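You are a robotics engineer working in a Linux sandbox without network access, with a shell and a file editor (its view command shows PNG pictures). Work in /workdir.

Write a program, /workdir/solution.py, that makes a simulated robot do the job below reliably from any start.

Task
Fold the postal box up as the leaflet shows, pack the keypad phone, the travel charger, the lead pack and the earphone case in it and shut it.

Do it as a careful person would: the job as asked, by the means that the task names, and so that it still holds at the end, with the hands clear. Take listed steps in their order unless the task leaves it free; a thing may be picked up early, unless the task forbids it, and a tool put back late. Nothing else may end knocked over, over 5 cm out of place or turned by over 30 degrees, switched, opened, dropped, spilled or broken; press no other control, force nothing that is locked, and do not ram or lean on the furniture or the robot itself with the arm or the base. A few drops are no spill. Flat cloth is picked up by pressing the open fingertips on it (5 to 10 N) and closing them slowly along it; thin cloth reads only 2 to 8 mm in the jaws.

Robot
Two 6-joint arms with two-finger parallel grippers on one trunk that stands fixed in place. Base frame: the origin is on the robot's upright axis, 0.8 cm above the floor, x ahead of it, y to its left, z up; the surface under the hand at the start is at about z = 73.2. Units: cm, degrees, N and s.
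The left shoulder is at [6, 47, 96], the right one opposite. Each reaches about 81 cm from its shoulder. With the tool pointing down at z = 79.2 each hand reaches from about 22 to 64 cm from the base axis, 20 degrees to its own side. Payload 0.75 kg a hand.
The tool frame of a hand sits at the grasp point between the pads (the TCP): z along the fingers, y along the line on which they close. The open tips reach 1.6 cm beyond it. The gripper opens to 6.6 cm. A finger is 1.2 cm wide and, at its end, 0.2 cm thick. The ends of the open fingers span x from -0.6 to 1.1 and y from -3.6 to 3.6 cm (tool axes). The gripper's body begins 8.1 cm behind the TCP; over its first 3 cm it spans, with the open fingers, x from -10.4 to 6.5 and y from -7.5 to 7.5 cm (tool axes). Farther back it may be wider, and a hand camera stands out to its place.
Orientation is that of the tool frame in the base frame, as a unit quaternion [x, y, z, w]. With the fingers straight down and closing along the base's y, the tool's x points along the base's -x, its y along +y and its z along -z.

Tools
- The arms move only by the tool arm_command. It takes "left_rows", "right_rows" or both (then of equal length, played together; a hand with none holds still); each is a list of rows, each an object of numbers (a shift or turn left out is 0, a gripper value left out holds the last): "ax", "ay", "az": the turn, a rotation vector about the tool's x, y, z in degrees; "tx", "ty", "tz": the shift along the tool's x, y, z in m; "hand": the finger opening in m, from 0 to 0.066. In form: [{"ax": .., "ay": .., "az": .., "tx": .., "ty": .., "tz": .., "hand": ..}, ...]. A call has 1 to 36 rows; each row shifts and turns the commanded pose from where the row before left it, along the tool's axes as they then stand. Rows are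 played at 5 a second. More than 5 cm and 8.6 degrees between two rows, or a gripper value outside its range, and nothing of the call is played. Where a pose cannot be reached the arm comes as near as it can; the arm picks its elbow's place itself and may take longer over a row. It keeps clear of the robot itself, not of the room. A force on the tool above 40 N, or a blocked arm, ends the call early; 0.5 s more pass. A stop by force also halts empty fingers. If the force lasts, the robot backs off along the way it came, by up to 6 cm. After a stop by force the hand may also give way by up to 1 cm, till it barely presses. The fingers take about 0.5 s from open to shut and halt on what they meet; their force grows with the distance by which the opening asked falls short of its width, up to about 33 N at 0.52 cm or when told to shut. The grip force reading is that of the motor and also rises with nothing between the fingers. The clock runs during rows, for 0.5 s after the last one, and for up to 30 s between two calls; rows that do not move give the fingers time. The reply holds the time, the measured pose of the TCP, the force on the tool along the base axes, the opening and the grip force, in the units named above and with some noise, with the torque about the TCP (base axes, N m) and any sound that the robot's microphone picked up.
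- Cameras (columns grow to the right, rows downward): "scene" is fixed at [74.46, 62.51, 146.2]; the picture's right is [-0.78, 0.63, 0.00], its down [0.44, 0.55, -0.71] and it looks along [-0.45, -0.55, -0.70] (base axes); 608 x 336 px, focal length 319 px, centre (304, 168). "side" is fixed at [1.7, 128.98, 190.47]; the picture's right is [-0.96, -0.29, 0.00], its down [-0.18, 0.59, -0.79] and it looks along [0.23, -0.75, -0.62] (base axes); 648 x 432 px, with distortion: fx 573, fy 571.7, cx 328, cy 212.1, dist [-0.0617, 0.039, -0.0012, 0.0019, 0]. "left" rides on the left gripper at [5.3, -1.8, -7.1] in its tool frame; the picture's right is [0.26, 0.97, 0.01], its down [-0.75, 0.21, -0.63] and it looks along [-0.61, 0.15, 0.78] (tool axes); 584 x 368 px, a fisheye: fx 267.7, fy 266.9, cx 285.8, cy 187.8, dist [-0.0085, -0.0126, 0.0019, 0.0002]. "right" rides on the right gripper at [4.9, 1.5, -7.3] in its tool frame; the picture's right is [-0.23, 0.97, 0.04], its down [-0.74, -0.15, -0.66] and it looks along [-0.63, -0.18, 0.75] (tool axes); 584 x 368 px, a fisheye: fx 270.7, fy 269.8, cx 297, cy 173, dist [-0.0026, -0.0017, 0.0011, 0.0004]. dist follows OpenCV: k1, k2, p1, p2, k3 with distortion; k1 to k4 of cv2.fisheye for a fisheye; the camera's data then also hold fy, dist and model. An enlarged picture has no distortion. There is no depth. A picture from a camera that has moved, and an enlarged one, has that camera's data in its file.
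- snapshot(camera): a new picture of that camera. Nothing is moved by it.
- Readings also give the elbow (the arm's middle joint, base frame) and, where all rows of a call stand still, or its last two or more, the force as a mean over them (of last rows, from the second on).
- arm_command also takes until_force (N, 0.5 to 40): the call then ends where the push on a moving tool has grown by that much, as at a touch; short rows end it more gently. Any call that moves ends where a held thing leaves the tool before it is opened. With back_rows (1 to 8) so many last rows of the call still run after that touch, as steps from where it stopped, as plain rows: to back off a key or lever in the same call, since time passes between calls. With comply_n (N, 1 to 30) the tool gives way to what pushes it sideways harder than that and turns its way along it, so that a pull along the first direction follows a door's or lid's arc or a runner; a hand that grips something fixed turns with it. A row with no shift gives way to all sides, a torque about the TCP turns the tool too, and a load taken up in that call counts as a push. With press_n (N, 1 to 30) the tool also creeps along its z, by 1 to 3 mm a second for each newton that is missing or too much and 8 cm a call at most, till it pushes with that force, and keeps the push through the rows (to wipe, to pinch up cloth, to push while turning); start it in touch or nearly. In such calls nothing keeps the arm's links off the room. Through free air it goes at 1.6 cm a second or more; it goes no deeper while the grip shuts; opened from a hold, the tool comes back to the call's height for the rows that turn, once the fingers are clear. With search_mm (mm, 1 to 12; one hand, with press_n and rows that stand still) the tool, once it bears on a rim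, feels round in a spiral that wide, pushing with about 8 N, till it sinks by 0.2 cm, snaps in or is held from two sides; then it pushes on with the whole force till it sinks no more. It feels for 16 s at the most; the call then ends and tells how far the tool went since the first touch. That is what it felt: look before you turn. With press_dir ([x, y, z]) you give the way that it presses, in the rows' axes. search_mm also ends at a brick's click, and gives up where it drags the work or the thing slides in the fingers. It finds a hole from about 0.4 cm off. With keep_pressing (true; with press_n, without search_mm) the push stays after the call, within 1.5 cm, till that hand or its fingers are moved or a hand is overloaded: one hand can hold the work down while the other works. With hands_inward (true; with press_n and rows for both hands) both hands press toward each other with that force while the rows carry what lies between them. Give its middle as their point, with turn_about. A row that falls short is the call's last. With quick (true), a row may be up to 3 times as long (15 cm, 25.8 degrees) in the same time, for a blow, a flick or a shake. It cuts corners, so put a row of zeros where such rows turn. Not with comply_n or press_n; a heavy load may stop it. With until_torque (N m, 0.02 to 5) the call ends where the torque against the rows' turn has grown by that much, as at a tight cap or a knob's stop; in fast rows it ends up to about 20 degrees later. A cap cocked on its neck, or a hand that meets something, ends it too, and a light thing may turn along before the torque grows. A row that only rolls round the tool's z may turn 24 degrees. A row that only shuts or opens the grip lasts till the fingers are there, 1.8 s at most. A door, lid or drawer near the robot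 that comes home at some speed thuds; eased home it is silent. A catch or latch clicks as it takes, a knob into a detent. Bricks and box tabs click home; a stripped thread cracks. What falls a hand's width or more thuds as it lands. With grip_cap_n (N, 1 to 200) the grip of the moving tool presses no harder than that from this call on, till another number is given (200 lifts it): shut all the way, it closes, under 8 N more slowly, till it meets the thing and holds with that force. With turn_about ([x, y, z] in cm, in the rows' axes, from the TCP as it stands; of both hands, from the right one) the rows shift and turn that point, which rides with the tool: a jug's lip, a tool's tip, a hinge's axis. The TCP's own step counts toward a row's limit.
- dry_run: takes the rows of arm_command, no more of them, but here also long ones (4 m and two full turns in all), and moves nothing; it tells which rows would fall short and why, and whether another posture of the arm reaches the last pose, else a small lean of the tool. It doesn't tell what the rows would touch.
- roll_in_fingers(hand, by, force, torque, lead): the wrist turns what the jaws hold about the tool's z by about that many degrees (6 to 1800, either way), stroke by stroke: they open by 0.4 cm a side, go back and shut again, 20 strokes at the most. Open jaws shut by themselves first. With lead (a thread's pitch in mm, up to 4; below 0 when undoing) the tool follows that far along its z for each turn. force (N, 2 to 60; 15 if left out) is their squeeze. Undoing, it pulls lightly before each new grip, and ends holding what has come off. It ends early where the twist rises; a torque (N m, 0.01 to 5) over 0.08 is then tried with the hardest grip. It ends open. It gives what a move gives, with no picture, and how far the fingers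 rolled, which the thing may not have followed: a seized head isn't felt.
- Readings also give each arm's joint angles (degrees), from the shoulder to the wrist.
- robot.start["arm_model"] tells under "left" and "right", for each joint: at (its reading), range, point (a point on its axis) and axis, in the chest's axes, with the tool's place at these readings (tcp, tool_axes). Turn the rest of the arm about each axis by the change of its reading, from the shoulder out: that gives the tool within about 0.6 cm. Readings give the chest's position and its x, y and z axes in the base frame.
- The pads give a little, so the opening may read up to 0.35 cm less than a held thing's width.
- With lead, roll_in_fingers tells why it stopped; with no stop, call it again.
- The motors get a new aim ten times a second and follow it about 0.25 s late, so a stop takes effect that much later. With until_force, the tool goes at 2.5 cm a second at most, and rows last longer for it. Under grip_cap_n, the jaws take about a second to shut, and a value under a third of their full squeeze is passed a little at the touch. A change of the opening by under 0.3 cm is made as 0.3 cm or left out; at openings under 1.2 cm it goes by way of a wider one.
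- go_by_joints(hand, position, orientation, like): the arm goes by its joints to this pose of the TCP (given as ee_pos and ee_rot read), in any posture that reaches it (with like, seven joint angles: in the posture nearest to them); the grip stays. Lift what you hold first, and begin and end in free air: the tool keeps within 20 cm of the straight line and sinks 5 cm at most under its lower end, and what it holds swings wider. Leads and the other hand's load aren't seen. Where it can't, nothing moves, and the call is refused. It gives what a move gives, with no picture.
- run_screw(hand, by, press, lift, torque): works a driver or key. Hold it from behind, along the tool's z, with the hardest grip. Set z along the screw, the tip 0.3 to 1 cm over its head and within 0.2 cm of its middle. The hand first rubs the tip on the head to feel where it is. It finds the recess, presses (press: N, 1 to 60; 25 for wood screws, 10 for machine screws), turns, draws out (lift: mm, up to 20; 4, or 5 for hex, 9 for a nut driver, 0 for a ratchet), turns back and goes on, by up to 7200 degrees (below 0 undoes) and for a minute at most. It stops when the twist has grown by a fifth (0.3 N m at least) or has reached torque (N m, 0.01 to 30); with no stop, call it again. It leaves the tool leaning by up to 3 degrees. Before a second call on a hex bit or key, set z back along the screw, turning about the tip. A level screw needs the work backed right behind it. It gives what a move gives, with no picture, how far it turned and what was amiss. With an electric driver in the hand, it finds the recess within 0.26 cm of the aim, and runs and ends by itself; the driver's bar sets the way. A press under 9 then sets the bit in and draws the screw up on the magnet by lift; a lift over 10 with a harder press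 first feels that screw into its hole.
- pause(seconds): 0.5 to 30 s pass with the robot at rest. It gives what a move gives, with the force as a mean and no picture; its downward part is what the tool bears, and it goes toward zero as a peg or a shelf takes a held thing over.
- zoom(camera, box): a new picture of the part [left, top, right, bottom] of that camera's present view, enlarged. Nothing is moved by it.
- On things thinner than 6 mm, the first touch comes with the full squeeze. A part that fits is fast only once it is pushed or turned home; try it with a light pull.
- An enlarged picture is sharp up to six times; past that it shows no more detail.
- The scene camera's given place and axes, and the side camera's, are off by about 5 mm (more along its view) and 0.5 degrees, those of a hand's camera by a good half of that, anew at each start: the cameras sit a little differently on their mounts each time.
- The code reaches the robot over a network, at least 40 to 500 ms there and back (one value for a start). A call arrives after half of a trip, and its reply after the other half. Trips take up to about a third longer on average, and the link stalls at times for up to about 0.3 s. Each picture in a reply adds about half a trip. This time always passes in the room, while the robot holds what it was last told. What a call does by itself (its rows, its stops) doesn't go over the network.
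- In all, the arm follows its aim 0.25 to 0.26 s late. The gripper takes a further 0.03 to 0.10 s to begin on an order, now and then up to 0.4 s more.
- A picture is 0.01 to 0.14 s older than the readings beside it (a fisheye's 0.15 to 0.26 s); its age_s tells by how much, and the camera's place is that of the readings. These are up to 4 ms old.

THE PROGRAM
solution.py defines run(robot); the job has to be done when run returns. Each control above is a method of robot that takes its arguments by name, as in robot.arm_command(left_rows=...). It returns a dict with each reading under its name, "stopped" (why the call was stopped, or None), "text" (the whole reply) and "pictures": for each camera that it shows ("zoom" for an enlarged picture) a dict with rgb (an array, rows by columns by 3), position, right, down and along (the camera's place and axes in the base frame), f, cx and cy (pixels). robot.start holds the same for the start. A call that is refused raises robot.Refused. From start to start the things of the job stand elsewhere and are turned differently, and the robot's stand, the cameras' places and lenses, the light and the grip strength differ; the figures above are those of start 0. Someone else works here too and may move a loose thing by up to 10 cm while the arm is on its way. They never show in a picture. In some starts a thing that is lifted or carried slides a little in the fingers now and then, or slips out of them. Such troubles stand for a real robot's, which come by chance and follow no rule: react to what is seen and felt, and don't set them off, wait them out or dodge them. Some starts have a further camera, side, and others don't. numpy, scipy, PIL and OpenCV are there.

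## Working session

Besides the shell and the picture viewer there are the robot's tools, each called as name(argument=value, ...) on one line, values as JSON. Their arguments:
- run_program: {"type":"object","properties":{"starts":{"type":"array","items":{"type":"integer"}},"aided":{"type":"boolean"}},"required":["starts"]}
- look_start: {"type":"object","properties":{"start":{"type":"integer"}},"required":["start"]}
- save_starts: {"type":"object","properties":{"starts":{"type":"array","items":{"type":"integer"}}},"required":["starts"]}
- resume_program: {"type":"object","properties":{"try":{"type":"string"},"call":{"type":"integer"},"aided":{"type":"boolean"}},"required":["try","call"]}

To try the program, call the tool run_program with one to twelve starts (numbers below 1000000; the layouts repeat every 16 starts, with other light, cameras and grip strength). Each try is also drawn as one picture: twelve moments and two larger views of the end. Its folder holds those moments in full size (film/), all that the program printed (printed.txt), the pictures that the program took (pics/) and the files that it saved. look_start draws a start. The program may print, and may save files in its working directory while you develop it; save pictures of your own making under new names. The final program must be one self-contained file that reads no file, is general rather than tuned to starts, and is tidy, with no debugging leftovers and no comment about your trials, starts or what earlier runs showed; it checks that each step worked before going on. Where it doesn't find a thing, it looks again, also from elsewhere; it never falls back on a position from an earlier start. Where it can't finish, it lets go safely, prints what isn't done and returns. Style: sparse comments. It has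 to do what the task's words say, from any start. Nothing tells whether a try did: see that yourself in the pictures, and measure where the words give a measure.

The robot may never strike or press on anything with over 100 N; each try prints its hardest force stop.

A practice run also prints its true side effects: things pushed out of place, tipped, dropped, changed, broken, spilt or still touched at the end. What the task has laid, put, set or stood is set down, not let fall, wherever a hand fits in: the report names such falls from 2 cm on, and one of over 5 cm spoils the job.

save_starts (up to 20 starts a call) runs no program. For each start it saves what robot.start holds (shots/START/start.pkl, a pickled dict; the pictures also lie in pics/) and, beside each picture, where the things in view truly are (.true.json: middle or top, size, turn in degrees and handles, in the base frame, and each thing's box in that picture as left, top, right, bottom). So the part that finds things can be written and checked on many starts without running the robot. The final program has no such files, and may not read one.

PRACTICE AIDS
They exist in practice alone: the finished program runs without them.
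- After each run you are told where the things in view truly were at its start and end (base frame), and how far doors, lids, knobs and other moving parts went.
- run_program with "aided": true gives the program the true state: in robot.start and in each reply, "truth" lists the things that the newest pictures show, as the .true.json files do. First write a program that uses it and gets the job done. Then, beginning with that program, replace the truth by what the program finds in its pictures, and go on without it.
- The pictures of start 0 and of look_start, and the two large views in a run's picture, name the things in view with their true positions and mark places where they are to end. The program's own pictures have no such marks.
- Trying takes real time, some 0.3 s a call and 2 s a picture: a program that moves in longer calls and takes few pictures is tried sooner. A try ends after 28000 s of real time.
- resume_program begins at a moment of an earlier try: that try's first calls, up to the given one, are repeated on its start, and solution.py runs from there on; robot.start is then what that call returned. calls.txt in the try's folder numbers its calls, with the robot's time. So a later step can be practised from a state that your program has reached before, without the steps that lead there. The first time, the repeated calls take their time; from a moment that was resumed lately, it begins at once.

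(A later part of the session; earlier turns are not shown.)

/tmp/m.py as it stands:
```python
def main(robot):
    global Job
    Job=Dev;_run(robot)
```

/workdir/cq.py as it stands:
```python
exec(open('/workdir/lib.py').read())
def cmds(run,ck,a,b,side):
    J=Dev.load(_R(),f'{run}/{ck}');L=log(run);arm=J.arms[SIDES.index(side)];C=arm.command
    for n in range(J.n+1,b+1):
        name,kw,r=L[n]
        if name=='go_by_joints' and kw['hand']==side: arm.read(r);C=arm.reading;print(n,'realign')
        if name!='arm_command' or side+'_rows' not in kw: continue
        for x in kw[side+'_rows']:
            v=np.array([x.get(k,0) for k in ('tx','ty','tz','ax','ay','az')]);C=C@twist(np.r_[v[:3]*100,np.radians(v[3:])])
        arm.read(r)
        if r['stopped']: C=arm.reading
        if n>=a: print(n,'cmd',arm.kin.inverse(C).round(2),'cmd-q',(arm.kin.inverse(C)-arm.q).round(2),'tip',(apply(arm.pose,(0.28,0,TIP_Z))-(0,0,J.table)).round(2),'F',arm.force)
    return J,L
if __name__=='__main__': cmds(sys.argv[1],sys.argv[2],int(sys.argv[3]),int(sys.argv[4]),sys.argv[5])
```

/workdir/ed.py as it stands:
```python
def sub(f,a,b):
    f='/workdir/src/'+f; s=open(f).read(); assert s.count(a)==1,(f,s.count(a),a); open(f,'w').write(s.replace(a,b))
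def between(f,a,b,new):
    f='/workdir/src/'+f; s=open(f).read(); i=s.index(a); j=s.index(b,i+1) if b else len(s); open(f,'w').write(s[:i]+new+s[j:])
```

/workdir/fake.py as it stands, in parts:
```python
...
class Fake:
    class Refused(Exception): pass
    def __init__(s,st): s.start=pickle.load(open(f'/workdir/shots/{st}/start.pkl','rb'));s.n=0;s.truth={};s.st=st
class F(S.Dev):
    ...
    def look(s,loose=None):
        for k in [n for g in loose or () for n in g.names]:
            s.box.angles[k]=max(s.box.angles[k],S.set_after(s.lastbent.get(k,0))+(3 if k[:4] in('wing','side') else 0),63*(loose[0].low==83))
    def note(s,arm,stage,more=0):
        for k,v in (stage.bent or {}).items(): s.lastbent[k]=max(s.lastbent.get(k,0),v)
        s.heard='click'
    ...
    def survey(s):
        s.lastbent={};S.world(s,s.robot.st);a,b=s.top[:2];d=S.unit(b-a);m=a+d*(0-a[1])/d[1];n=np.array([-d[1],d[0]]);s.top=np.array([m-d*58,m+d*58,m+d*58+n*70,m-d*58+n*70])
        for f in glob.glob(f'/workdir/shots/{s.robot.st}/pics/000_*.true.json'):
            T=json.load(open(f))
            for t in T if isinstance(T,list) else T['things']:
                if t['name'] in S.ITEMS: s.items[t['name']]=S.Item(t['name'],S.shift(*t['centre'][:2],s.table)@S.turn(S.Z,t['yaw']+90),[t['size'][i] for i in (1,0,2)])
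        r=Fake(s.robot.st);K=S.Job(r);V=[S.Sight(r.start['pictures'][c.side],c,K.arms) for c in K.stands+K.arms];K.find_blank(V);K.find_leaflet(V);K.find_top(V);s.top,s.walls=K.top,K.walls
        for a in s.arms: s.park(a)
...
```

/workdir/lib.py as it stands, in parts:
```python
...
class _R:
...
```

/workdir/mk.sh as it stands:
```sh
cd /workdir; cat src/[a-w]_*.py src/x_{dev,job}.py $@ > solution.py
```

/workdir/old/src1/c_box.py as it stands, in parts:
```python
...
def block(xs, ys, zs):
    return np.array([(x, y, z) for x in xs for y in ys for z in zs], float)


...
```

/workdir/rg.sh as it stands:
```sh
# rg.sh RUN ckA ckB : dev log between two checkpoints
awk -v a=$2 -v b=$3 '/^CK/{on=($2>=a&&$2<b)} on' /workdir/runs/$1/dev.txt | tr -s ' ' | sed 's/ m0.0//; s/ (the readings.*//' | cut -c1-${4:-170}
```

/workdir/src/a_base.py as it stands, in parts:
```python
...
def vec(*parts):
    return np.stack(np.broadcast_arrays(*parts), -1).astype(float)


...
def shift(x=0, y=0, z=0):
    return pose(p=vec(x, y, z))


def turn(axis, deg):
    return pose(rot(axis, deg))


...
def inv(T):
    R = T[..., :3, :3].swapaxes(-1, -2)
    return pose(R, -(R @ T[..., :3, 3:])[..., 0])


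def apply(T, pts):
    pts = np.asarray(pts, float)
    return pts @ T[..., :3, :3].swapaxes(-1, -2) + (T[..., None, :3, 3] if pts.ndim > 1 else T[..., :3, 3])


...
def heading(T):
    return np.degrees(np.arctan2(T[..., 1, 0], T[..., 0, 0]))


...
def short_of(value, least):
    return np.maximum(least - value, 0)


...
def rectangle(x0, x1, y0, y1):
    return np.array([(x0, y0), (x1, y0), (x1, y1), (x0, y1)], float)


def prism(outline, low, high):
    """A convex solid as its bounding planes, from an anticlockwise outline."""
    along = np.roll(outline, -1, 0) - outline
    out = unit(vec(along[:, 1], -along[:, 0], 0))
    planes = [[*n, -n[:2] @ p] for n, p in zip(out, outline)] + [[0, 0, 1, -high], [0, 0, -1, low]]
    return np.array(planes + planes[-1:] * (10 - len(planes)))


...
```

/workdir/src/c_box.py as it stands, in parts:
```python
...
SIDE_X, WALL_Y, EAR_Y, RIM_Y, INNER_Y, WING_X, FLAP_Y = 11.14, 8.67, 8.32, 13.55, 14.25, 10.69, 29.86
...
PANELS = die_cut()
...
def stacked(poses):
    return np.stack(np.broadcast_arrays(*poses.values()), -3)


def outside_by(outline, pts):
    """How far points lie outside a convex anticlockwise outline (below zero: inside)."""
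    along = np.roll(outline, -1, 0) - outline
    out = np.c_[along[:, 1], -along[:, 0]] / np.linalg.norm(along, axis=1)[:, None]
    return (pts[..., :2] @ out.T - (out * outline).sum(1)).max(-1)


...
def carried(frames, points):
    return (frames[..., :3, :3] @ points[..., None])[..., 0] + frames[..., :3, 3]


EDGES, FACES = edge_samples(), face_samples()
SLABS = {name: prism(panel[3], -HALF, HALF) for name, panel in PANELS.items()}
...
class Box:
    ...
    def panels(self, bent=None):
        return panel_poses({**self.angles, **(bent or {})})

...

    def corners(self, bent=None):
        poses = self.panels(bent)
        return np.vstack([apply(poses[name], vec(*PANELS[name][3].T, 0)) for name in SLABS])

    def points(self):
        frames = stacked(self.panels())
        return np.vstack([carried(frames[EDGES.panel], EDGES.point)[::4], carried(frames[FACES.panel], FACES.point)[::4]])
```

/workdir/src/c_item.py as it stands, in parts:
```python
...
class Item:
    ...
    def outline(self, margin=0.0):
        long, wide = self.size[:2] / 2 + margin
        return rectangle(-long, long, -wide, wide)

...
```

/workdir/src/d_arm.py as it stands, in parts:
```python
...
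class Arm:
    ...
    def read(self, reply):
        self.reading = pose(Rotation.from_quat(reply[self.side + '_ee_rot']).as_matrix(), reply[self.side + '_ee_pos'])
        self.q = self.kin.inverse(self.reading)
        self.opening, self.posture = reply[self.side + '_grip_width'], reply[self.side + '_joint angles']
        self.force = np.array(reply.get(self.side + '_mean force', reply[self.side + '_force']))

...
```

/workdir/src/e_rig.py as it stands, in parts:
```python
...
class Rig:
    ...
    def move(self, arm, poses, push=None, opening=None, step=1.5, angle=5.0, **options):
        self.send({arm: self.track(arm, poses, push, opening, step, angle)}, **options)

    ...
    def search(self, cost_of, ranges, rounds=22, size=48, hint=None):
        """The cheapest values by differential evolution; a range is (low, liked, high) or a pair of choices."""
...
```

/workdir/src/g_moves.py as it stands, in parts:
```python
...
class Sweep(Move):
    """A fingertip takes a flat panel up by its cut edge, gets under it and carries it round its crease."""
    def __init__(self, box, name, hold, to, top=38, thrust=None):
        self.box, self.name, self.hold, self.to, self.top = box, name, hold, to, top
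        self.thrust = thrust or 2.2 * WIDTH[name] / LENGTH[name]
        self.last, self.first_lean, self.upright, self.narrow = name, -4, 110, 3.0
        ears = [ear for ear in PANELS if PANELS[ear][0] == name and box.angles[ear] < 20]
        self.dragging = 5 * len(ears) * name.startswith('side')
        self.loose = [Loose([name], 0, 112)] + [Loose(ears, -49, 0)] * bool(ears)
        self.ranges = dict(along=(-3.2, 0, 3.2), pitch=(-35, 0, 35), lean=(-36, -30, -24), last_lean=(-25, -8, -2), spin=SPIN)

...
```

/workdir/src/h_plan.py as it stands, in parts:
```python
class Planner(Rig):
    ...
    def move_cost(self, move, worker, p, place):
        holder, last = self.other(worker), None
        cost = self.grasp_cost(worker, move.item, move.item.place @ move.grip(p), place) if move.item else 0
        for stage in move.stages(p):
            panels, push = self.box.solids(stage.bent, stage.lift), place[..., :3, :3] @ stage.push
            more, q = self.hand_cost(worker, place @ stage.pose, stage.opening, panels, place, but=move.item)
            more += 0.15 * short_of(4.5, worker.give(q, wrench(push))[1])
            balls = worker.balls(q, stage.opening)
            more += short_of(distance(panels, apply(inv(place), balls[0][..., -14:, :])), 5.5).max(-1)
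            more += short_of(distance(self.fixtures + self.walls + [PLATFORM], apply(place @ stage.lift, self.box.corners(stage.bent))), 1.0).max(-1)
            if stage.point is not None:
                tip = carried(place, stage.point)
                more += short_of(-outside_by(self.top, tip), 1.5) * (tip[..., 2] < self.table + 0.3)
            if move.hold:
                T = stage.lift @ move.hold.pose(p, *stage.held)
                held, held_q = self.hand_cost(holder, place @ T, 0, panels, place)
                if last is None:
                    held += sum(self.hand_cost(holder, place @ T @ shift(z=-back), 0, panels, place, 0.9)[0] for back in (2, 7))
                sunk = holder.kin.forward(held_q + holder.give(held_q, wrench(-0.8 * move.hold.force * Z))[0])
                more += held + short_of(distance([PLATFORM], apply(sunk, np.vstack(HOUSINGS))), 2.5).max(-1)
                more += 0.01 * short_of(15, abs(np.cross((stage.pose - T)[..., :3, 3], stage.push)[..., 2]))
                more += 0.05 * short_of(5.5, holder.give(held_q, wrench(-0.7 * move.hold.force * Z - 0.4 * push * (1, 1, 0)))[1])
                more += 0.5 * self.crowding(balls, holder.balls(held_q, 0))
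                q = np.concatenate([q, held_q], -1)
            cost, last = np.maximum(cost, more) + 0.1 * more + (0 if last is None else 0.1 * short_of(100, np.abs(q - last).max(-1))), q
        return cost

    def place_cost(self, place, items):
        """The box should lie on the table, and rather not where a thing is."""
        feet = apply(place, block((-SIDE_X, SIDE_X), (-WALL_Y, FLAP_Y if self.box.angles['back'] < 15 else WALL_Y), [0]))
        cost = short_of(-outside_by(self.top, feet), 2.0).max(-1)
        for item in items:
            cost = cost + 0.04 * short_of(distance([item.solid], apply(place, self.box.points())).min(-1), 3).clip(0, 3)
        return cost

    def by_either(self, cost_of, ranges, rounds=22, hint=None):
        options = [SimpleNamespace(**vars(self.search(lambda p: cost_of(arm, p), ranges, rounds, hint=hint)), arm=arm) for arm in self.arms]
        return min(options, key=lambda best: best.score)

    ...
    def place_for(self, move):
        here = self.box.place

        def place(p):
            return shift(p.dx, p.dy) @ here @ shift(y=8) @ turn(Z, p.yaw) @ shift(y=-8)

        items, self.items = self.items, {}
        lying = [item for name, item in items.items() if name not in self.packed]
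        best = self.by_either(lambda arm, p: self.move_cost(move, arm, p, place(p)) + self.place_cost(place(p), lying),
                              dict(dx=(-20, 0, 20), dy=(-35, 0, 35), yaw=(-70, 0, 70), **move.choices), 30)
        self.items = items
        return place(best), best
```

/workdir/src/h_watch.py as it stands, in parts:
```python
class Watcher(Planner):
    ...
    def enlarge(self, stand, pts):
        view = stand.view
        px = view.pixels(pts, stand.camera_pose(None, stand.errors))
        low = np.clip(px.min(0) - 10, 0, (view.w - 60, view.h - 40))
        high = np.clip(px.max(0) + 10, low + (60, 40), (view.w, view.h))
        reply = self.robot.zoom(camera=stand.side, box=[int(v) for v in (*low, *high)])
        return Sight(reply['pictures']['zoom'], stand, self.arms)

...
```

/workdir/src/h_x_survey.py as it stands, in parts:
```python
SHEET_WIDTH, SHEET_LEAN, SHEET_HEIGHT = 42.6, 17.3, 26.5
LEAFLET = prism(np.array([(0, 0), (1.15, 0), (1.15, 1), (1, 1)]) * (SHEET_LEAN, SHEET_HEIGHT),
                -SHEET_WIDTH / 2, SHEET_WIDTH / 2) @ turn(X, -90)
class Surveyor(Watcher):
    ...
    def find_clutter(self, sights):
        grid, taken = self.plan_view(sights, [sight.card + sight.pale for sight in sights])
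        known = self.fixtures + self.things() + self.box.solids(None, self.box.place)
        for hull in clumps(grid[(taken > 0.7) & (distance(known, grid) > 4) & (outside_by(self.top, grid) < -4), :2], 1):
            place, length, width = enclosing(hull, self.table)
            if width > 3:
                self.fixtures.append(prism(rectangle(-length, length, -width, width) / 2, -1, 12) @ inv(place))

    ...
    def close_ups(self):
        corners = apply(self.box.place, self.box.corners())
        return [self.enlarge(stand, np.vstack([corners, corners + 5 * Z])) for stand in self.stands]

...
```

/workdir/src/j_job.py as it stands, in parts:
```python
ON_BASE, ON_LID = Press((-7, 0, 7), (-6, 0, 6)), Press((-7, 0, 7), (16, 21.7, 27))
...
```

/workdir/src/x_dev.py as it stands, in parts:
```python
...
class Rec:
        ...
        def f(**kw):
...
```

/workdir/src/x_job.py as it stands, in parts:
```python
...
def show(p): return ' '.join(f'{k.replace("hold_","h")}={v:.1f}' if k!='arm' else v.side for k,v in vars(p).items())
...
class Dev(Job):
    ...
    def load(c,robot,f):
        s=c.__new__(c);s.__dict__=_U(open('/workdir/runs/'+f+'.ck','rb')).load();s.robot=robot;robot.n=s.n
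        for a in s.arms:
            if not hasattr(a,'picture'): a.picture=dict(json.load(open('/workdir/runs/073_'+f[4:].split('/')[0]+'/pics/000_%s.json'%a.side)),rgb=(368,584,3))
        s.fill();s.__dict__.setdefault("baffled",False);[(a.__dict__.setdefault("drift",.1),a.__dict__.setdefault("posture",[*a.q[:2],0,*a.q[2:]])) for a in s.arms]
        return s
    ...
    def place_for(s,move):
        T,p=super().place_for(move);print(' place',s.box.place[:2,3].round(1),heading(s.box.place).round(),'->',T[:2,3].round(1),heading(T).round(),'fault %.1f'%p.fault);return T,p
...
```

```bash
cd /workdir && cat > why.py <<'E'
exec(open('/workdir/lib.py').read())
import linecache
def why(f):
    g=globals();old=g['short_of'];out={}
    def spy(v,l):
        r=old(v,l);fr=sys._getframe(1)
        if np.size(r) and np.max(r)>0.05:
            up=fr.f_back
            while up.f_code.co_name not in('move_cost','<lambda>','why'): up=up.f_back
            k=(linecache.getline(fr.f_code.co_filename,fr.f_lineno).strip()[:75],up.f_lineno,int(np.argmax(r)));out.setdefault(k,[]).append(round(float(np.max(r)),1))
        return r
    g['short_of']=spy
    try: c=f()
    finally: g['short_of']=old
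    for k,v in out.items(): print('     ',k,v)
    return c
def one(p): return SimpleNamespace(**{k:np.array([v]) for k,v in vars(p).items() if k!='arm'})
def newleaf(J):
    if len(J.fixtures)>2 and abs(J.fixtures[0][3,:3]-J.fixtures[1][3,:3]).max()<1e-6:
        T=inv(np.linalg.lstsq(prism(rectangle(0,19.3,-21.2,21.2),-1,.3*26.5),J.fixtures[0],rcond=None)[0]);J.fixtures=[LEAFLET@inv(T)]+J.fixtures[3:]
E
cat > /tmp/a.py <<'E'
exec(open('/workdir/why.py').read())
r=_R();r.truth={};J=Dev.load(r,'089_start116/105');newleaf(J)
for k in ('front ear-','back ear-'): J.box.angles[k]=-38
m=Sweep(J.box,'side+',ON_BASE,171);print(J.top)
for i in range(4):
    t=time.time();T,p=J.place_for(m);print(show(p),'%.0f s'%(time.time()-t));why(lambda:J.move_cost(m,p.arm,one(p),T[None])+J.place_cost(T[None],[]))
E
python3 /tmp/a.py
```

```text
[[ 19.95 -70.82]
 [ 88.42 -65.15]
 [ 78.64  52.93]
 [ 10.17  47.26]]
 place [31.3 -5.7] 155.0 -> [ 40.7 -22.9] 164.0 fault 2.6
dx=10.6 dy=-17.7 yaw=9.7 along=3.1 pitch=31.7 lean=-26.8 last_lean=-25.0 spin=0.0 hx=-1.1 hy=-2.1 hturn=-254.9 hlean=-7.3 hpitch=9.2 fault=2.6 score=3.3 left 4 s
      ('return 0.15 * (short_of(q, self.EASY[:, 0]) + short_of(self.EASY[:, 1], q))', 14, 1) [0.9, 2.5]
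      ('more += short_of(distance(self.fixtures + self.walls + [PLATFORM], apply(pl', 6, 57) [1.4, 1.4, 1.4, 1.4, 1.4]
      ('more += 0.15 * short_of(4.5, worker.give(q, wrench(push))[1])', 6, 0) [1.9, 0.2]
      ('more += 0.01 * short_of(15, abs(np.cross((stage.pose - T)[..., :3, 3], stag', 6, 0) [4.3]
 place [31.3 -5.7] 155.0 -> [35.6  7.2] -135.0 fault 2.0
dx=13.3 dy=14.4 yaw=70.0 along=-1.1 pitch=-21.7 lean=-26.6 last_lean=-8.7 spin=0.0 hx=-3.0 hy=2.1 hturn=61.3 hlean=-16.7 hpitch=-10.9 fault=2.0 score=2.4 right 4 s
      ('more += short_of(distance(self.fixtures + self.walls + [PLATFORM], apply(pl', 6, 59) [1.3, 1.3, 1.3, 1.3, 1.3]
      ('return 0.15 * (short_of(q, self.EASY[:, 0]) + short_of(self.EASY[:, 1], q))', 14, 4) [0.4]
      ('return short_of(apart, 2.0).max((-1, -2))', 31, 186) [0.3]
 place [31.3 -5.7] 155.0 -> [44.3  9.7] 173.0 fault 3.5
dx=15.5 dy=14.6 yaw=18.7 along=-1.2 pitch=-31.9 lean=-26.3 last_lean=-22.4 spin=0.0 hx=-1.8 hy=-1.7 hturn=-119.2 hlean=-3.2 hpitch=6.9 fault=3.5 score=4.0 right 4 s
      ('more += short_of(distance(self.fixtures + self.walls + [PLATFORM], apply(pl', 6, 55) [1.9, 1.9, 1.9, 1.9, 1.9]
      ('more += 0.15 * short_of(4.5, worker.give(q, wrench(push))[1])', 6, 0) [2.2]
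      ('more += 0.01 * short_of(15, abs(np.cross((stage.pose - T)[..., :3, 3], stag', 6, 0) [14.9]
      ('return short_of(apart, 2.0).max((-1, -2))', 31, 163) [0.4, 0.4]
 place [31.3 -5.7] 155.0 -> [36.2 18.8] -139.0 fault 1.7
dx=13.6 dy=25.7 yaw=66.9 along=0.5 pitch=-28.1 lean=-26.5 last_lean=-18.4 spin=0.0 hx=-3.8 hy=0.6 hturn=157.1 hlean=-9.6 hpitch=12.0 fault=1.7 score=2.2 right 4 s
      ('more += short_of(distance(self.fixtures + self.walls + [PLATFORM], apply(pl', 6, 18) [0.9, 0.9, 0.9, 0.9]
      ('more += short_of(distance(self.fixtures + self.walls + [PLATFORM], apply(pl', 6, 33) [1.0]
```

```bash
cd /workdir && cat > /tmp/a.py <<'E'
exec(open('/workdir/why.py').read())
r=_R();r.truth={};J=Dev.load(r,'089_start116/105');newleaf(J)
for k in ('front ear-','back ear-'): J.box.angles[k]=-38
m=Sweep(J.box,'side+',ON_BASE,171);here=J.box.place;J.items={}
def place(p): return shift(p.dx, p.dy) @ here @ shift(y=8) @ turn(Z, p.yaw) @ shift(y=-8)
for i in range(4):
  for arm in J.arms:
    t=time.time();p=J.search(lambda p:J.move_cost(m,arm,p,place(p))+J.place_cost(place(p),[]),dict(dx=(-20, 0, 20), dy=(-35, 0, 35), yaw=(-90, 0, 90), **m.choices),90);T=place(p)
    print(arm.side,T[:2,3],heading(T).round(),show(p),'%.0f s'%(time.time()-t))
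    if p.fault<1.5: why(lambda:J.move_cost(m,arm,one(p),T[None])+J.place_cost(T[None],[]))
E
python3 /tmp/a.py | cut -c1-190
```

```text
left [ 39.95 -20.1 ] 161.0 dx=9.5 dy=-14.8 yaw=6.7 along=2.9 pitch=30.2 lean=-24.8 last_lean=-17.2 spin=180.0 hx=-2.3 hy=-1.5 hturn=-163.5 hlean=2.1 hpitch=16.8 fault=2.0 score=2.6 6 s
right [43.64 10.53] 174.0 dx=14.9 dy=15.5 yaw=19.1 along=-0.1 pitch=-32.9 lean=-24.1 last_lean=-9.6 spin=0.0 hx=-1.5 hy=-1.1 hturn=-83.0 hlean=6.9 hpitch=17.3 fault=2.3 score=2.7 6 s
left [ 44.02 -14.54] -170.0 dx=17.5 dy=-9.5 yaw=35.4 along=1.0 pitch=33.5 lean=-24.9 last_lean=-11.3 spin=180.0 hx=-1.2 hy=-0.5 hturn=175.5 hlean=21.9 hpitch=2.7 fault=2.5 score=3.0 6 s
right [36.6  15.34] -132.0 dx=14.7 dy=22.9 yaw=73.6 along=-0.4 pitch=-8.3 lean=-29.6 last_lean=-11.7 spin=0.0 hx=-3.6 hy=-1.2 hturn=-102.3 hlean=7.2 hpitch=12.1 fault=1.4 score=1.7 6 s
      ('more += short_of(distance(self.fixtures + self.walls + [PLATFORM], apply(pl', 10, 18) [0.9, 0.9, 0.9, 0.9, 0.9]
      ('more += 0.01 * short_of(15, abs(np.cross((stage.pose - T)[..., :3, 3], stag', 10, 0) [0.7]
left [ 39.93 -19.57] 162.0 dx=9.5 dy=-14.3 yaw=7.2 along=3.0 pitch=30.5 lean=-24.0 last_lean=-14.2 spin=180.0 hx=-4.2 hy=-2.3 hturn=85.8 hlean=-5.0 hpitch=9.2 fault=2.0 score=2.5 6 s
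right [36.32 13.57] -126.0 dx=14.9 dy=21.8 yaw=79.9 along=-0.0 pitch=-13.2 lean=-29.2 last_lean=-10.2 spin=0.0 hx=-3.5 hy=-0.2 hturn=143.8 hlean=-8.4 hpitch=15.4 fault=1.4 score=1.8 6 s
      ('more += short_of(distance(self.fixtures + self.walls + [PLATFORM], apply(pl', 10, 18) [0.9, 0.9, 0.9, 0.9, 0.9]
left [ 39.84 -18.83] 162.0 dx=9.4 dy=-13.5 yaw=7.0 along=2.8 pitch=28.5 lean=-24.0 last_lean=-13.1 spin=0.0 hx=-7.0 hy=-2.4 hturn=83.8 hlean=0.6 hpitch=0.6 fault=2.0 score=2.6 6 s
right [36.61 14.96] -129.0 dx=15.0 dy=22.9 yaw=76.8 along=-0.3 pitch=-5.9 lean=-29.2 last_lean=-12.0 spin=180.0 hx=-3.8 hy=-0.7 hturn=-24.4 hlean=10.1 hpitch=-12.7 fault=1.4 score=1.7 6 s
      ('more += short_of(distance(self.fixtures + self.walls + [PLATFORM], apply(pl', 10, 18) [0.9, 0.9, 0.9, 0.9, 0.9]
```

```bash
cd /workdir && python3 - <<'E'
exec(open('/workdir/ed.py').read())
sub('h_x_survey.py','[(0, 0), (1.15, 0), (1.15, 1), (1, 1)]','[(-1, -1), (1.15, -1), (1.15, 1), (1, 1)]')
sub('h_x_survey.py','/ 2, -1, 12)','/ 2, -12, 12)')
E
sed -i 's/if p.fault<1.5:/if p.fault<3:/' /tmp/a.py; python3 /tmp/a.py | cut -c1-190
```

```text
left [ 36.19 -13.6 ] 170.0 dx=6.9 dy=-8.6 yaw=15.5 along=1.5 pitch=27.0 lean=-24.0 last_lean=-11.7 spin=180.0 hx=-3.4 hy=-0.9 hturn=-148.6 hlean=17.4 hpitch=8.5 fault=4.7 score=5.1 6 s
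right [43.87 13.78] 161.0 dx=13.4 dy=19.1 yaw=6.8 along=-1.1 pitch=-34.9 lean=-24.3 last_lean=-9.1 spin=0.0 hx=-1.0 hy=0.4 hturn=99.9 hlean=-5.7 hpitch=-26.4 fault=1.7 score=2.1 6 s
      ('more += short_of(distance(self.fixtures + self.walls + [PLATFORM], apply(pl', 10, 53) [0.6, 0.6, 0.6, 0.6, 0.6]
      ('cost += short_of(distance([PLATFORM], pts[..., low, :]), 1.8).max(-1, initi', 14, 105) [0.1]
      ('more += 0.15 * short_of(4.5, worker.give(q, wrench(push))[1])', 10, 0) [4.3, 0.4]
left [36.81  1.1 ] -175.0 dx=9.6 dy=6.0 yaw=30.3 along=0.1 pitch=17.5 lean=-32.9 last_lean=-9.9 spin=180.0 hx=-2.7 hy=0.7 hturn=100.8 hlean=-9.2 hpitch=20.7 fault=4.9 score=5.1 6 s
right [38.65 -8.48] -173.0 dx=11.7 dy=-3.5 yaw=32.2 along=-1.1 pitch=0.0 lean=-35.7 last_lean=-8.2 spin=0.0 hx=-3.9 hy=-0.3 hturn=-89.4 hlean=3.7 hpitch=32.1 fault=4.1 score=4.4 6 s
left [35.63  1.92] 179.0 dx=7.6 dy=6.8 yaw=24.3 along=0.8 pitch=-0.1 lean=-30.3 last_lean=-7.9 spin=180.0 hx=-3.9 hy=1.2 hturn=-77.0 hlean=5.7 hpitch=-21.8 fault=4.9 score=5.1 6 s
right [44.   13.89] 161.0 dx=13.5 dy=19.2 yaw=6.4 along=-1.3 pitch=-35.0 lean=-24.0 last_lean=-9.6 spin=0.0 hx=-0.8 hy=0.5 hturn=94.3 hlean=-4.1 hpitch=-27.0 fault=1.6 score=2.1 6 s
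      ('more += short_of(distance(self.fixtures + self.walls + [PLATFORM], apply(pl', 10, 59) [0.6, 0.6, 0.6, 0.6, 0.6]
      ('cost += short_of(distance([PLATFORM], pts[..., low, :]), 1.8).max(-1, initi', 14, 105) [0.1]
      ('more += 0.15 * short_of(4.5, worker.give(q, wrench(push))[1])', 10, 0) [4.3, 0.4]
      ('more += 0.01 * short_of(15, abs(np.cross((stage.pose - T)[..., :3, 3], stag', 10, 0) [0.1]
left [36.77  2.26] -176.0 dx=9.5 dy=7.2 yaw=29.7 along=0.3 pitch=15.6 lean=-32.9 last_lean=-5.9 spin=180.0 hx=-3.6 hy=1.1 hturn=-87.5 hlean=7.8 hpitch=-15.7 fault=4.8 score=5.0 6 s
right [37.43 -0.34] -173.0 dx=10.5 dy=4.6 yaw=32.4 along=-1.5 pitch=-17.3 lean=-24.0 last_lean=-12.8 spin=0.0 hx=-4.2 hy=-0.3 hturn=151.7 hlean=-7.3 hpitch=1.1 fault=4.4 score=4.7 6 s
```

```bash
cd /workdir && python3 - <<'E'
exec(open('/workdir/ed.py').read())
between('c_box.py',"    def corners(self","    def points(self)",'''    def outline(self, bent=None):
        poses, cut = self.panels(bent), np.flatnonzero(EDGES.cut)[::6]
        corners = [apply(poses[name], vec(*PANELS[name][3].T, 0)) for name in SLABS]
        return np.vstack(corners + [carried(stacked(poses)[EDGES.panel[cut]], EDGES.point[cut])])

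''')
sub('h_plan.py','self.box.corners(','self.box.outline(')
sub('h_x_survey.py','''        corners = apply(self.box.place, self.box.corners())
        return [self.enlarge(stand, np.vstack([corners, corners + 5 * Z]))''','''        pts = apply(self.box.place, self.box.outline())
        return [self.enlarge(stand, np.vstack([pts, pts + 5 * Z]))''')
E
cat > /tmp/a.py <<'E'
import os;os.environ['OMP_NUM_THREADS']=os.environ['OPENBLAS_NUM_THREADS']='1'
exec(open('/workdir/why.py').read())
r=_R();r.truth={};J=Dev.load(r,'089_start116/105');newleaf(J)
for k in ('front ear-','back ear-'): J.box.angles[k]=-38
m=Sweep(J.box,'side+',ON_BASE,171);here=J.box.place;J.items={}
over,lean=map(float,sys.argv[1:3]);m.ranges['lean']=(-36,-30,lean)
def place(p): return shift(p.dx, p.dy) @ here @ shift(y=8) @ turn(Z, p.yaw) @ shift(y=-8)
def pc(T): return short_of(-outside_by(J.top,apply(T,block((-SIDE_X,SIDE_X),(-WALL_Y,WALL_Y,FLAP_Y),[0]))),np.tile((2,2,-over),2)).max(-1)
for i in range(3):
  for arm in J.arms:
    t=time.time();p=J.search(lambda p:J.move_cost(m,arm,p,place(p))+pc(place(p)),dict(dx=(-20, 0, 20), dy=(-35, 0, 35), yaw=(-90, 0, 90), **m.choices),70);T=place(p)
    print(over,lean,arm.side,T[:2,3],heading(T).round(),'lean %.0f fault %.1f'%(p.lean,p.fault))
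E
(python3 /tmp/a.py 6 -24; python3 /tmp/a.py -2 -12) > /tmp/o1 & (python3 /tmp/a.py 12 -24;python3 /tmp/a.py 6 -18) > /tmp/o2; wait; cat /tmp/o1 /tmp/o2
```

```text
6.0 -24.0 left [ 36.11 -24.52] 151.0 lean -24 fault 0.7
6.0 -24.0 right [42.37 12.18] 167.0 lean -24 fault 3.1
6.0 -24.0 left [34.56 -6.05] 164.0 lean -33 fault 4.9
6.0 -24.0 right [38.01 -3.36] -173.0 lean -32 fault 4.7
6.0 -24.0 left [ 36.08 -23.89] 151.0 lean -24 fault 0.8
6.0 -24.0 right [41.74 13.05] 166.0 lean -24 fault 3.0
-2.0 -12.0 left [ 39.45 -13.22] -173.0 lean -12 fault 2.4
-2.0 -12.0 right [40.81 12.14] 170.0 lean -12 fault 1.5
-2.0 -12.0 left [40.85 15.3 ] 161.0 lean -16 fault 0.4
-2.0 -12.0 right [41.7 12.6] 167.0 lean -12 fault 1.5
-2.0 -12.0 left [41.02 13.18] 165.0 lean -13 fault 0.1
-2.0 -12.0 right [41.57 12.91] 167.0 lean -12 fault 0.9
12.0 -24.0 left [ 34.14 -12.76] 98.0 lean -30 fault 0.0
12.0 -24.0 right [39.02  7.03] 179.0 lean -24 fault 4.3
12.0 -24.0 left [ 34.1  -15.38] 94.0 lean -29 fault 0.0
12.0 -24.0 right [38.48 -7.49] -173.0 lean -34 fault 4.5
12.0 -24.0 left [ 34.72 -14.  ] 99.0 lean -30 fault 0.0
12.0 -24.0 right [37.18 -4.96] -175.0 lean -30 fault 4.8
6.0 -18.0 left [ 35.93 -23.91] 152.0 lean -18 fault 0.4
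6.0 -18.0 right [41.55 12.81] 167.0 lean -18 fault 1.6
6.0 -18.0 left [41.67 18.51] 154.0 lean -20 fault 0.5
6.0 -18.0 right [37.86 -3.47] -174.0 lean -18 fault 3.5
6.0 -18.0 left [ 35.91 -23.49] 152.0 lean -18 fault 0.4
6.0 -18.0 right [40.86 12.13] 169.0 lean -18 fault 2.3
```

```bash
cd /workdir && grep -n "outline(self" src/c_box.py && python3 - <<'E'
exec(open('/workdir/ed.py').read())
between('h_plan.py',"    def place_cost(self","        for item in items:",'''    def place_cost(self, place, items):
        """The box should lie on the table, though its lid may stick out, and rather not where a thing is."""
        tray, lid = (-outside_by(self.top, apply(place, block((-SIDE_X, SIDE_X), ys, [0]))).max(-1) for ys in ((-WALL_Y, WALL_Y), [FLAP_Y]))
        cost = short_of(tray, 2.0) + (self.box.angles['back'] < 15) * (0.03 * short_of(lid, 2.0) + short_of(lid, -9.0))
''')
between('h_plan.py',"        items, self.items = self.items, {}",None,'''        def seek(dy=(-35, 0, 35), yaw=(-75, 0, 75), hint=None):
            return self.by_either(lambda arm, p: self.move_cost(move, arm, p, place(p)) + self.place_cost(place(p), lying),
                                  dict(dx=(-20, 0, 20), dy=dy, yaw=yaw, **move.choices), 30, hint)

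        items, self.items = self.items, {}
        lying = [item for name, item in items.items() if name not in self.packed]
        best = seek()
        if best.fault > 0.7:
            parts = [seek((y - 17, y, y + 17), (yaw - 25, yaw, yaw + 25)) for y in (-17, 17) for yaw in (-50, 0, 50)]
            best = seek(hint=min(parts + [best], key=lambda p: p.fault + 0.005 * abs(p.yaw)))
        self.items = items
        return place(best), best
''')
sub('h_plan.py',"""for back in (2, 7))
""","""for back in (2, 7))
                    held += short_of(-outside_by(self.top, (place @ T)[..., :3, 3]), 2.0)
""")
sub('g_moves.py',"lean=(-36, -30, -24), last","lean=(-36, -30, -21), last")
s=open('fake.py').read().replace("s.top,s.walls=K.top,K.walls","s.top,s.walls,s.fixtures=K.top,K.walls,K.fixtures");open('fake.py','w').write(s)
E
bash mk.sh /tmp/m.py; (timeout 560 python3 fake.py 4 > /tmp/o1 2>&1 & timeout 560 python3 fake.py 15 > /tmp/o2 2>&1; wait); grep -h "place\|CK\|trying\|END\|LIMIT\|transfer\|plan" /tmp/o1 /tmp/o2 | sed -E 's/ (along|pitch|dx)=.*fault/ fault/' | cut -c1-110 | tr '\n' ';' | sed 's/CK [0-9]*/\n/g; s/t=0//g; s/score=[0-9.]*//g'
```

```text
116:    def outline(self, bent=None):

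 Sweep side- 171 ; plan faul.1  right;trying again: the box has moved;
 Sweep side- 173 ; plan faul.2  right;trying again: the box has moved;
 Sweep side- 175 ; plan faul.1  right;trying again: the box has moved;
 Sweep side- 177 ; plan faul.1  right;trying again: the box has moved;
 Sweep side- 179 ; plan faul.1  right;trying again: the box has moved;END 4 raise_sides cpu 61 calls 42 rows 268;
 Sweep side+ 171 ; place [41.8  1.7] -175.0 -> [42.9  8.2] -149.0 fault 0.1;trying again: the box has moved;
 Sweep side+ 173 ; place [41.8  1.7] -175.0 -> [42.7  7.7] -151.0 fault 0.1;trying again: the box has moved;
 Sweep side+ 175 ; place [41.8  1.7] -175.0 -> [43.8  8.1] -150.0 fault 0.0;trying again: the box has moved;
 Sweep side+ 177 ; place [41.8  1.7] -175.0 -> [44.4  5.6] -169.0 fault 0.1;trying again: the box has moved;
 Sweep side+ 179 ; place [41.8  1.7] -175.0 -> [41.7  5.3] -148.0 fault 0.0;trying again: the box has moved;END 15 raise_sides cpu 114 calls 62 rows 357;
```

```bash
cd /workdir && python3 - <<'E'
s=open('fake.py').read().replace("63*(loose[0].low==83))\n","63*(loose[0].low==83))\n        return True\n").replace("    def __init__(s,st): s.start","    def pause(s,**k): pass\n    def __init__(s,st): s.start");open('fake.py','w').write(s)
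E
cat > fk.sh <<'E'
grep -h "place\|CK\|trying\|END\|LIMIT\|transfer\|plan\|Error" $@ | sed -E 's/ (along|pitch|dx)=.*fault/ fault/; s/ t=0//; s/score=[0-9.]*//' | cut -c1-110 | tr '\n' ';' | sed 's/CK [0-9]*/\n/g'
E
cp solution.py /tmp/sol_keep.py; (python3 fake.py 4 > /tmp/o1 2>&1; python3 fake.py 15 > /tmp/o2 2>&1) > /dev/null 2>&1 &
cd /workdir; bash rg.sh 089_start107 106 140 150 | head -20;  bash rg.sh 089_start107 579 700 150 | head -60; grep -c . runs/089_start107/dev.txt; grep -h "stopped" runs/089_*/printed.txt | head -3; cat runs/089_start107/printed.txt | tail -3
```

```text
CK 106 Sweep side+ 171 t=183
 plan along=3.1 pitch=34.2 lean=-24.0 last_lean=-7.4 spin=0.0 hx=0.1 hy=-0.9 hturn=186.0 hlean=11.0 hpitch=18.8 fault=0.3 score=0.8 left
 look 120 [38.1 -7.4] 158.0 d0.09 ag0.86 
trying again: stopped in row 7 (left hand): the force on the tool passed its limit at 40 N
 look 130 [38. -7.3] 158.0 d0.06 ag0.89 side+=1/0 front ear+=-2/0 back ear+=-2/0
CK 130 Sweep side+ 173 t=220
 plan along=3.1 pitch=35.0 lean=-24.0 last_lean=-8.6 spin=0.0 hx=-4.8 hy=-2.0 hturn=270.0 hlean=7.0 hpitch=-20.9 fault=0.1 score=0.8 left
 look 143 [38. -7.5] 158.0 d0.07 ag0.88 
 . 148 e [-0.1 -0.5 -0. ] w 6.6 box [0. 0. 0.] 0 0 
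 . 149 side+ 38/20 e [ 0.6 -0.5 -1.3] w 6.6 box [0. 0. 0.] 0 0 
 . 150 e [-0.2 -0.1 0.1] w 6.6 box [-0.3 0.2 0. ] 0 0 
 look 153 [38.1 -7.8] 158.0 d0.05 ag0.87 side+=4/5 front ear+=0/0 back ear+=-1/0
 . 158 e [-0.3 -0.8 -0.3] w 6.6 box [-0. -0. 0.] -1 0 
 . 159 side+ 38/29 e [ 0.2 -0.8 -1. ] w 6.6 box [-0. -0. 0.] -1 0 
 . 160 e [ 0. -0.1 0. ] w 6.6 box [-0. -0. 0.] -1 0 
 look 163 [38.1 -7.8] 158.0 d0.03 ag0.85 UNSURE side+=18/19 front ear+=0/0 back ear+=1/0
 look 166 [38.1 -7.8] 158.0 d0.03 ag0.85 side+=19/19 front ear+=-0/0 back ear+=0/0
 . 169 side+ 29/23 e [ 0.3 -0.2 -0.5] w 6.6 box [ 0. -0. 0.] -1 0 
 . 170 side+ 49/41 e [ 0.5 -0.2 -0.5] w 6.6 m1.2 box [ 0. -0. 0.] -1 0 
 . 171 side+ 68/72 e [-0.2 -0.3 0.1] w 6.6 m2.3 box [ 0. -0. 0.] -1 0 
CK 579 Sweep flap 122 t=932
 plan along=2.2 pitch=-16.4 lean=-30.6 last_lean=-16.4 spin=180.0 hx=1.4 hy=18.0 hturn=78.1 hlean=21.2 hpitch=-17.1 fault=0.0 score=0.3 right
 look 593 [47. 5.6] 151.0 d0.05 ag0.93 
trying again: stopped in row 9 (right hand): the force on the tool passed its limit at 41 N
 look 603 [47.2 5.7] 150.0 d0.03 ag0.93 flap=0/0
CK 603 Sweep flap 128 t=963
 plan along=-1.2 pitch=-17.7 lean=-33.5 last_lean=-8.1 spin=180.0 hx=-1.1 hy=18.5 hturn=-11.5 hlean=10.2 hpitch=27.4 fault=0.1 score=0.2 right
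 look 616 [47. 6.] 150.0 d0.07 ag0.93 
 . 621 e [ 0.5 -0.5 0.1] w 6.6 box [ 0.1 -0.4 0.1] 0 0 
 . 622 flap 38/56 e [ 0.2 -1.4 0.9] w 6.6 box [ 0.1 -0.5 0.1] 0 0 
 . 623 e [-0.1 0.1 0.1] w 6.6 box [ 0.1 -0.5 0.1] 0 0 
 look 626 [47.2 6.6] 150.0 d0.11 ag0.92 flap=26/27
 . 631 flap 36/37 e [-0. 0.2 -0.1] w 6.6 box [-0.1 0.1 0.1] -1 0 
 . 632 flap 55/55 e [-0.1 0.2 -0.1] w 6.6 m0.4 box [-0.1 0.1 0.1] -1 0 
 . 633 flap 75/78 e [-0.1 -0. 0. ] w 6.6 m1.0 box [-0.1 0.1 0.1] -1 0 
 . 634 flap 94/104 e [-0.1 -0.4 0.2] w 6.29 m0.8 box [-0.1 0.1 0.1] -1 0 
 . 635 flap 113/119 e [-0.1 -0.4 0.3] w 4.5 m-0.4 box [-0.1 0.1 0.1] -1 0 
 . 636 flap 128/129 e [ 0. -0.2 0.3] w 3.22 m-1.4 box [-0.1 0.1 0.1] -1 0 
 . 637 flap 53/65 e [ 0. 0.1 -0.1] w 6.6 box [-0.1 0.1 0.1] -1 0 
 look 643 [47.3 6.3] 150.0 d0.05 ag0.91 flap=67/65
DONE fold_lid_edges 643 t=1014
CK 643 Lid back 120 t=1014
 plan along=-0.7 pitch=-14.8 lean=-45.8 last_lean=-39.7 spin=180.0 hx=0.0 hy=-0.5 hturn=-88.5 hlean=-4.3 hpitch=25.7 fault=0.0 score=0.1 right
 look 656 [47.2 6.4] 151.0 d0.09 ag0.86 
trying again: stopped in row 7 (right hand): the force on the tool passed its limit at 47 N
 look 666 [47.2 6.4] 151.0 d0.13 ag0.87 back=0/nan lid=-1/0
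CK 666 Lid back 125 t=1047
 plan along=-2.4 pitch=-7.7 lean=-39.2 last_lean=-31.0 spin=180.0 hx=1.3 hy=-0.7 hturn=-88.9 hlean=-3.0 hpitch=24.2 fault=0.0 score=0.2 right
 look 678 [47.3 6.4] 150.0 d0.03 ag0.85 
trying again: stopped in row 6 (right hand): the force on the tool passed its limit at 47 N
 look 687 [47.2 6.4] 150.0 d0.08 ag0.88 back=-0/nan lid=0/-0
CK 687 Lid back 130 t=1076
 place [47.2 6.4] 150.0 -> [40.5 -4.3] 173.0 fault 0.3
 look 696 [47.2 6.4] 150.0 d0.08 ag0.85 
 . 702 e [-0.4 -0.5 0.2] w 0.21 box [ 0.1 12.3 0.1] 22 0 
 look 709 [40.9 -4.4] 173.0 d0.11 ag0.93 
 plan along=-2.9 pitch=11.0 lean=-44.0 last_lean=-46.4 spin=180.0 hx=2.3 hy=0.9 hturn=-93.2 hlean=-1.5 hpitch=35.5 fault=0.0 score=0.4 right
 look 720 [40.9 -4.4] 173.0 d0.13 ag0.89 
 . 725 e [ 0.2 0. -0. ] w 6.6 box [ 0. -0.2 0. ] 0 0 
 . 726 back 48/40 lid 0/13 e [ 0.7 -1. -0.2] w 6.6 box [ 0. -0.2 0. ] 0 0 
 . 728 e [ 0.2 -0.1 -0.1] w 6.6 box [ 0. -0.2 0. ] 0 0 
 look 731 [40.9 -4.3] 173.0 d0.06 ag0.86 back=13/13 lid=-1/-0
 . 736 back 23/21 lid -1/2 e [-0.1 -0.1 -0.1] w 6.6 box [ 0. -0.1 0. ] -1 0 
 . 737 back 43/36 lid -1/9 e [ 0.1 -0.2 -0.1] w 6.6 m0.2 box [ 0. -0.1 0. ] -1 0 
 . 738 back 62/54 lid -1/11 e [ 0.1 -0.1 -0.1] w 6.6 box [ 0. -0.1 0. ] -1 0 
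 . 739 back 82/73 lid -1/10 e [ 0.1 0.1 -0.2] w 6.6 m-0.0 box [ 0. -0.1 0. ] -1 0 
 . 740 back 90/90 lid 11/10 e [ 0.3 -0.1 -0.5] w 6.6 m0.2 box [ 0. -0.1 0. ] -1 0 
 . 741 back 90/90 lid 30/29 e [ 0.1 0.2 -0.4] w 6.6 m-0.1 box [ 0. -0.1 0. ] -1 0 
 . 742 back 90/90 lid 40/39 e [ 0.1 0. -0.3] w 6.6 m-0.2 box [ 0. -0.1 0. ] -1 0 
 . 743 back 30/39 lid 15/14 e [ 0.1 -0.5 0. ] w 6.6 box [ 0. -0.1 0. ] -1 0 
 look 750 [40.9 -4.1] 173.0 d0.06 ag0.90 back=37/nan lid=15/14
DONE raise_back_wall 750 t=1194
 item 752 earphone case calls 2 err [ 0.2 -0.1] -1 [-0.2 0. ] box [-18.5 -31.1] tilt 0
307
```

```bash
cd /workdir && python3 cq.py 089_start107 579 594 598 right; python3 cq.py 089_start107 643 657 661 right; python3 cq.py 089_start107 666 679 683 right; python3 cq.py 089_start107 106 121 125 left; for r in runs/089_*; do echo $r $(grep -o "passed its limit at [0-9]*" $r/dev.txt | awk '{print $5}' | tr '\n' ' '); done
```

```text
581 realign
594 cmd [ 37.28  25.44 118.14  24.46  44.01  47.87] cmd-q [ 0.16 -0.17  0.83  0.34 -0.51 -0.54] tip [ 29.79 -20.96   1.64] F [ 1.9 -0.4  3.2]
595 cmd [ 37.07  23.79 118.49  24.58  43.74  47.73] cmd-q [-0.03 -1.07  0.39  0.39 -0.16 -0.64] tip [ 29.72 -21.09   1.83] F [ 6.2  4.2 -4.9]
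596 cmd [ 36.9   23.79 117.81  24.65  43.98  47.63] cmd-q [-0.25 -1.07 -0.29  0.44 -0.11 -0.1 ] tip [ 29.64 -21.08   1.85] F [-0.7  1.2 -5.2]
597 cmd [ 37.72  26.7  118.48  25.69  42.01  46.83] cmd-q [ 0.38  0.02  0.29  0.41  0.1  -0.27] tip [ 29.67 -20.94   0.66] F [1.6 1.2 3.4]
598 cmd [ 37.08  27.36 118.19  28.32  40.98  46.98] cmd-q [0. 0. 0. 0. 0. 0.] tip [ 29.75 -20.4    0.39] F [-4.7 -2.9  1.7]
645 realign
657 cmd [ 27.77  23.79 130.62  89.16  34.01 -28.85] cmd-q [ 0.08  0.53 -1.    0.34  0.45 -0.69] tip [ 33.44 -19.39   3.16] F [-4.8 -2.8  5.1]
658 cmd [ 27.36  23.59 130.16  89.27  34.51 -29.08] cmd-q [-0.31 -0.01 -0.69  0.34  0.19 -0.31] tip [ 33.72 -18.99   3.36] F [-5.3 -1.1  4.7]
659 cmd [ 27.05  22.36 130.32  89.31  34.24 -28.33] cmd-q [-0.49 -0.82 -0.43  0.3   0.21 -0.35] tip [ 34.04 -19.02   3.62] F [ 1.1  2.  -5.5]
660 cmd [ 28.77  25.7  129.1   92.12  33.71 -30.93] cmd-q [ 0.48  0.2  -0.73  0.74 -0.02 -0.67] tip [ 34.08 -18.55   2.55] F [-3.8 -3.   5.5]
661 cmd [ 28.18  26.13 129.86  92.46  33.58 -31.3 ] cmd-q [0. 0. 0. 0. 0. 0.] tip [ 34.14 -18.67   2.18] F [-1.4 -0.6  0.6]
668 realign
679 cmd [ 29.25  22.2  132.47  99.25  27.49 -36.54] cmd-q [ 0.27 -0.19  0.01  1.19  0.12 -1.22] tip [ 35.18 -19.91   3.01] F [-3.7 -3.7  4.4]
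680 cmd [ 29.25  20.54 133.25  99.92  27.73 -37.1 ] cmd-q [ 0.23 -1.09  0.48  0.11  0.33 -0.38] tip [ 35.41 -19.79   3.53] F [ 7.1  1.8 -5.1]
681 cmd [ 30.26  24.07 131.35 103.11  27.42 -39.64] cmd-q [ 0.33  0.4  -0.67  0.27  0.01 -0.43] tip [ 35.34 -19.24   2.64] F [-4.2 -3.3  5.1]
682 cmd [ 29.99  24.5  131.68 102.36  27.07 -39.07] cmd-q [0. 0. 0. 0. 0. 0.] tip [ 35.28 -19.33   2.1 ] F [-0.1  1.9 -1.5]
107 realign
121 cmd [ 53.12  36.42 103.76  61.14  32.09  69.8 ] cmd-q [ 0.38  0.06 -0.37  0.33 -0.48 -0.74] tip [26.75  1.57  1.42] F [-3.3  6.7  4.6]
122 cmd [ 53.21  34.93 103.71  61.24  31.83  69.56] cmd-q [ 0.27 -1.41 -0.27  0.41 -0.4  -0.42] tip [26.78  1.37  1.51] F [ 1.3 -0.2 -5.9]
123 cmd [ 53.06  34.61 103.9   61.33  31.79  70.09] cmd-q [ 0.02 -1.34 -0.08 -0.49  0.02  0.12] tip [26.96  1.05  1.92] F [ 4.9 -5.3 -6.3]
124 cmd [ 53.89  37.7  102.51  62.45  31.04  69.01] cmd-q [ 0.29  0.19 -0.97 -0.63 -0.04  0.59] tip [26.64  0.76  0.93] F [-4.6  7.   5.2]
125 cmd [ 53.45  38.1  102.69  61.53  30.87  68.39] cmd-q [0. 0. 0. 0. 0. 0.] tip [27.04  0.78  0.6 ] F [-1.4  2.6  0.6]
runs/089_start105 40
runs/089_start107 40 41 47 47
runs/089_start108 40
runs/089_start109
runs/089_start110 40 40
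runs/089_start111 41
runs/089_start112
runs/089_start114 42
runs/089_start116 40 40 40 40 40 40 40 40 40 40 40 40 40 40 40 40 40
runs/089_start118 40
```

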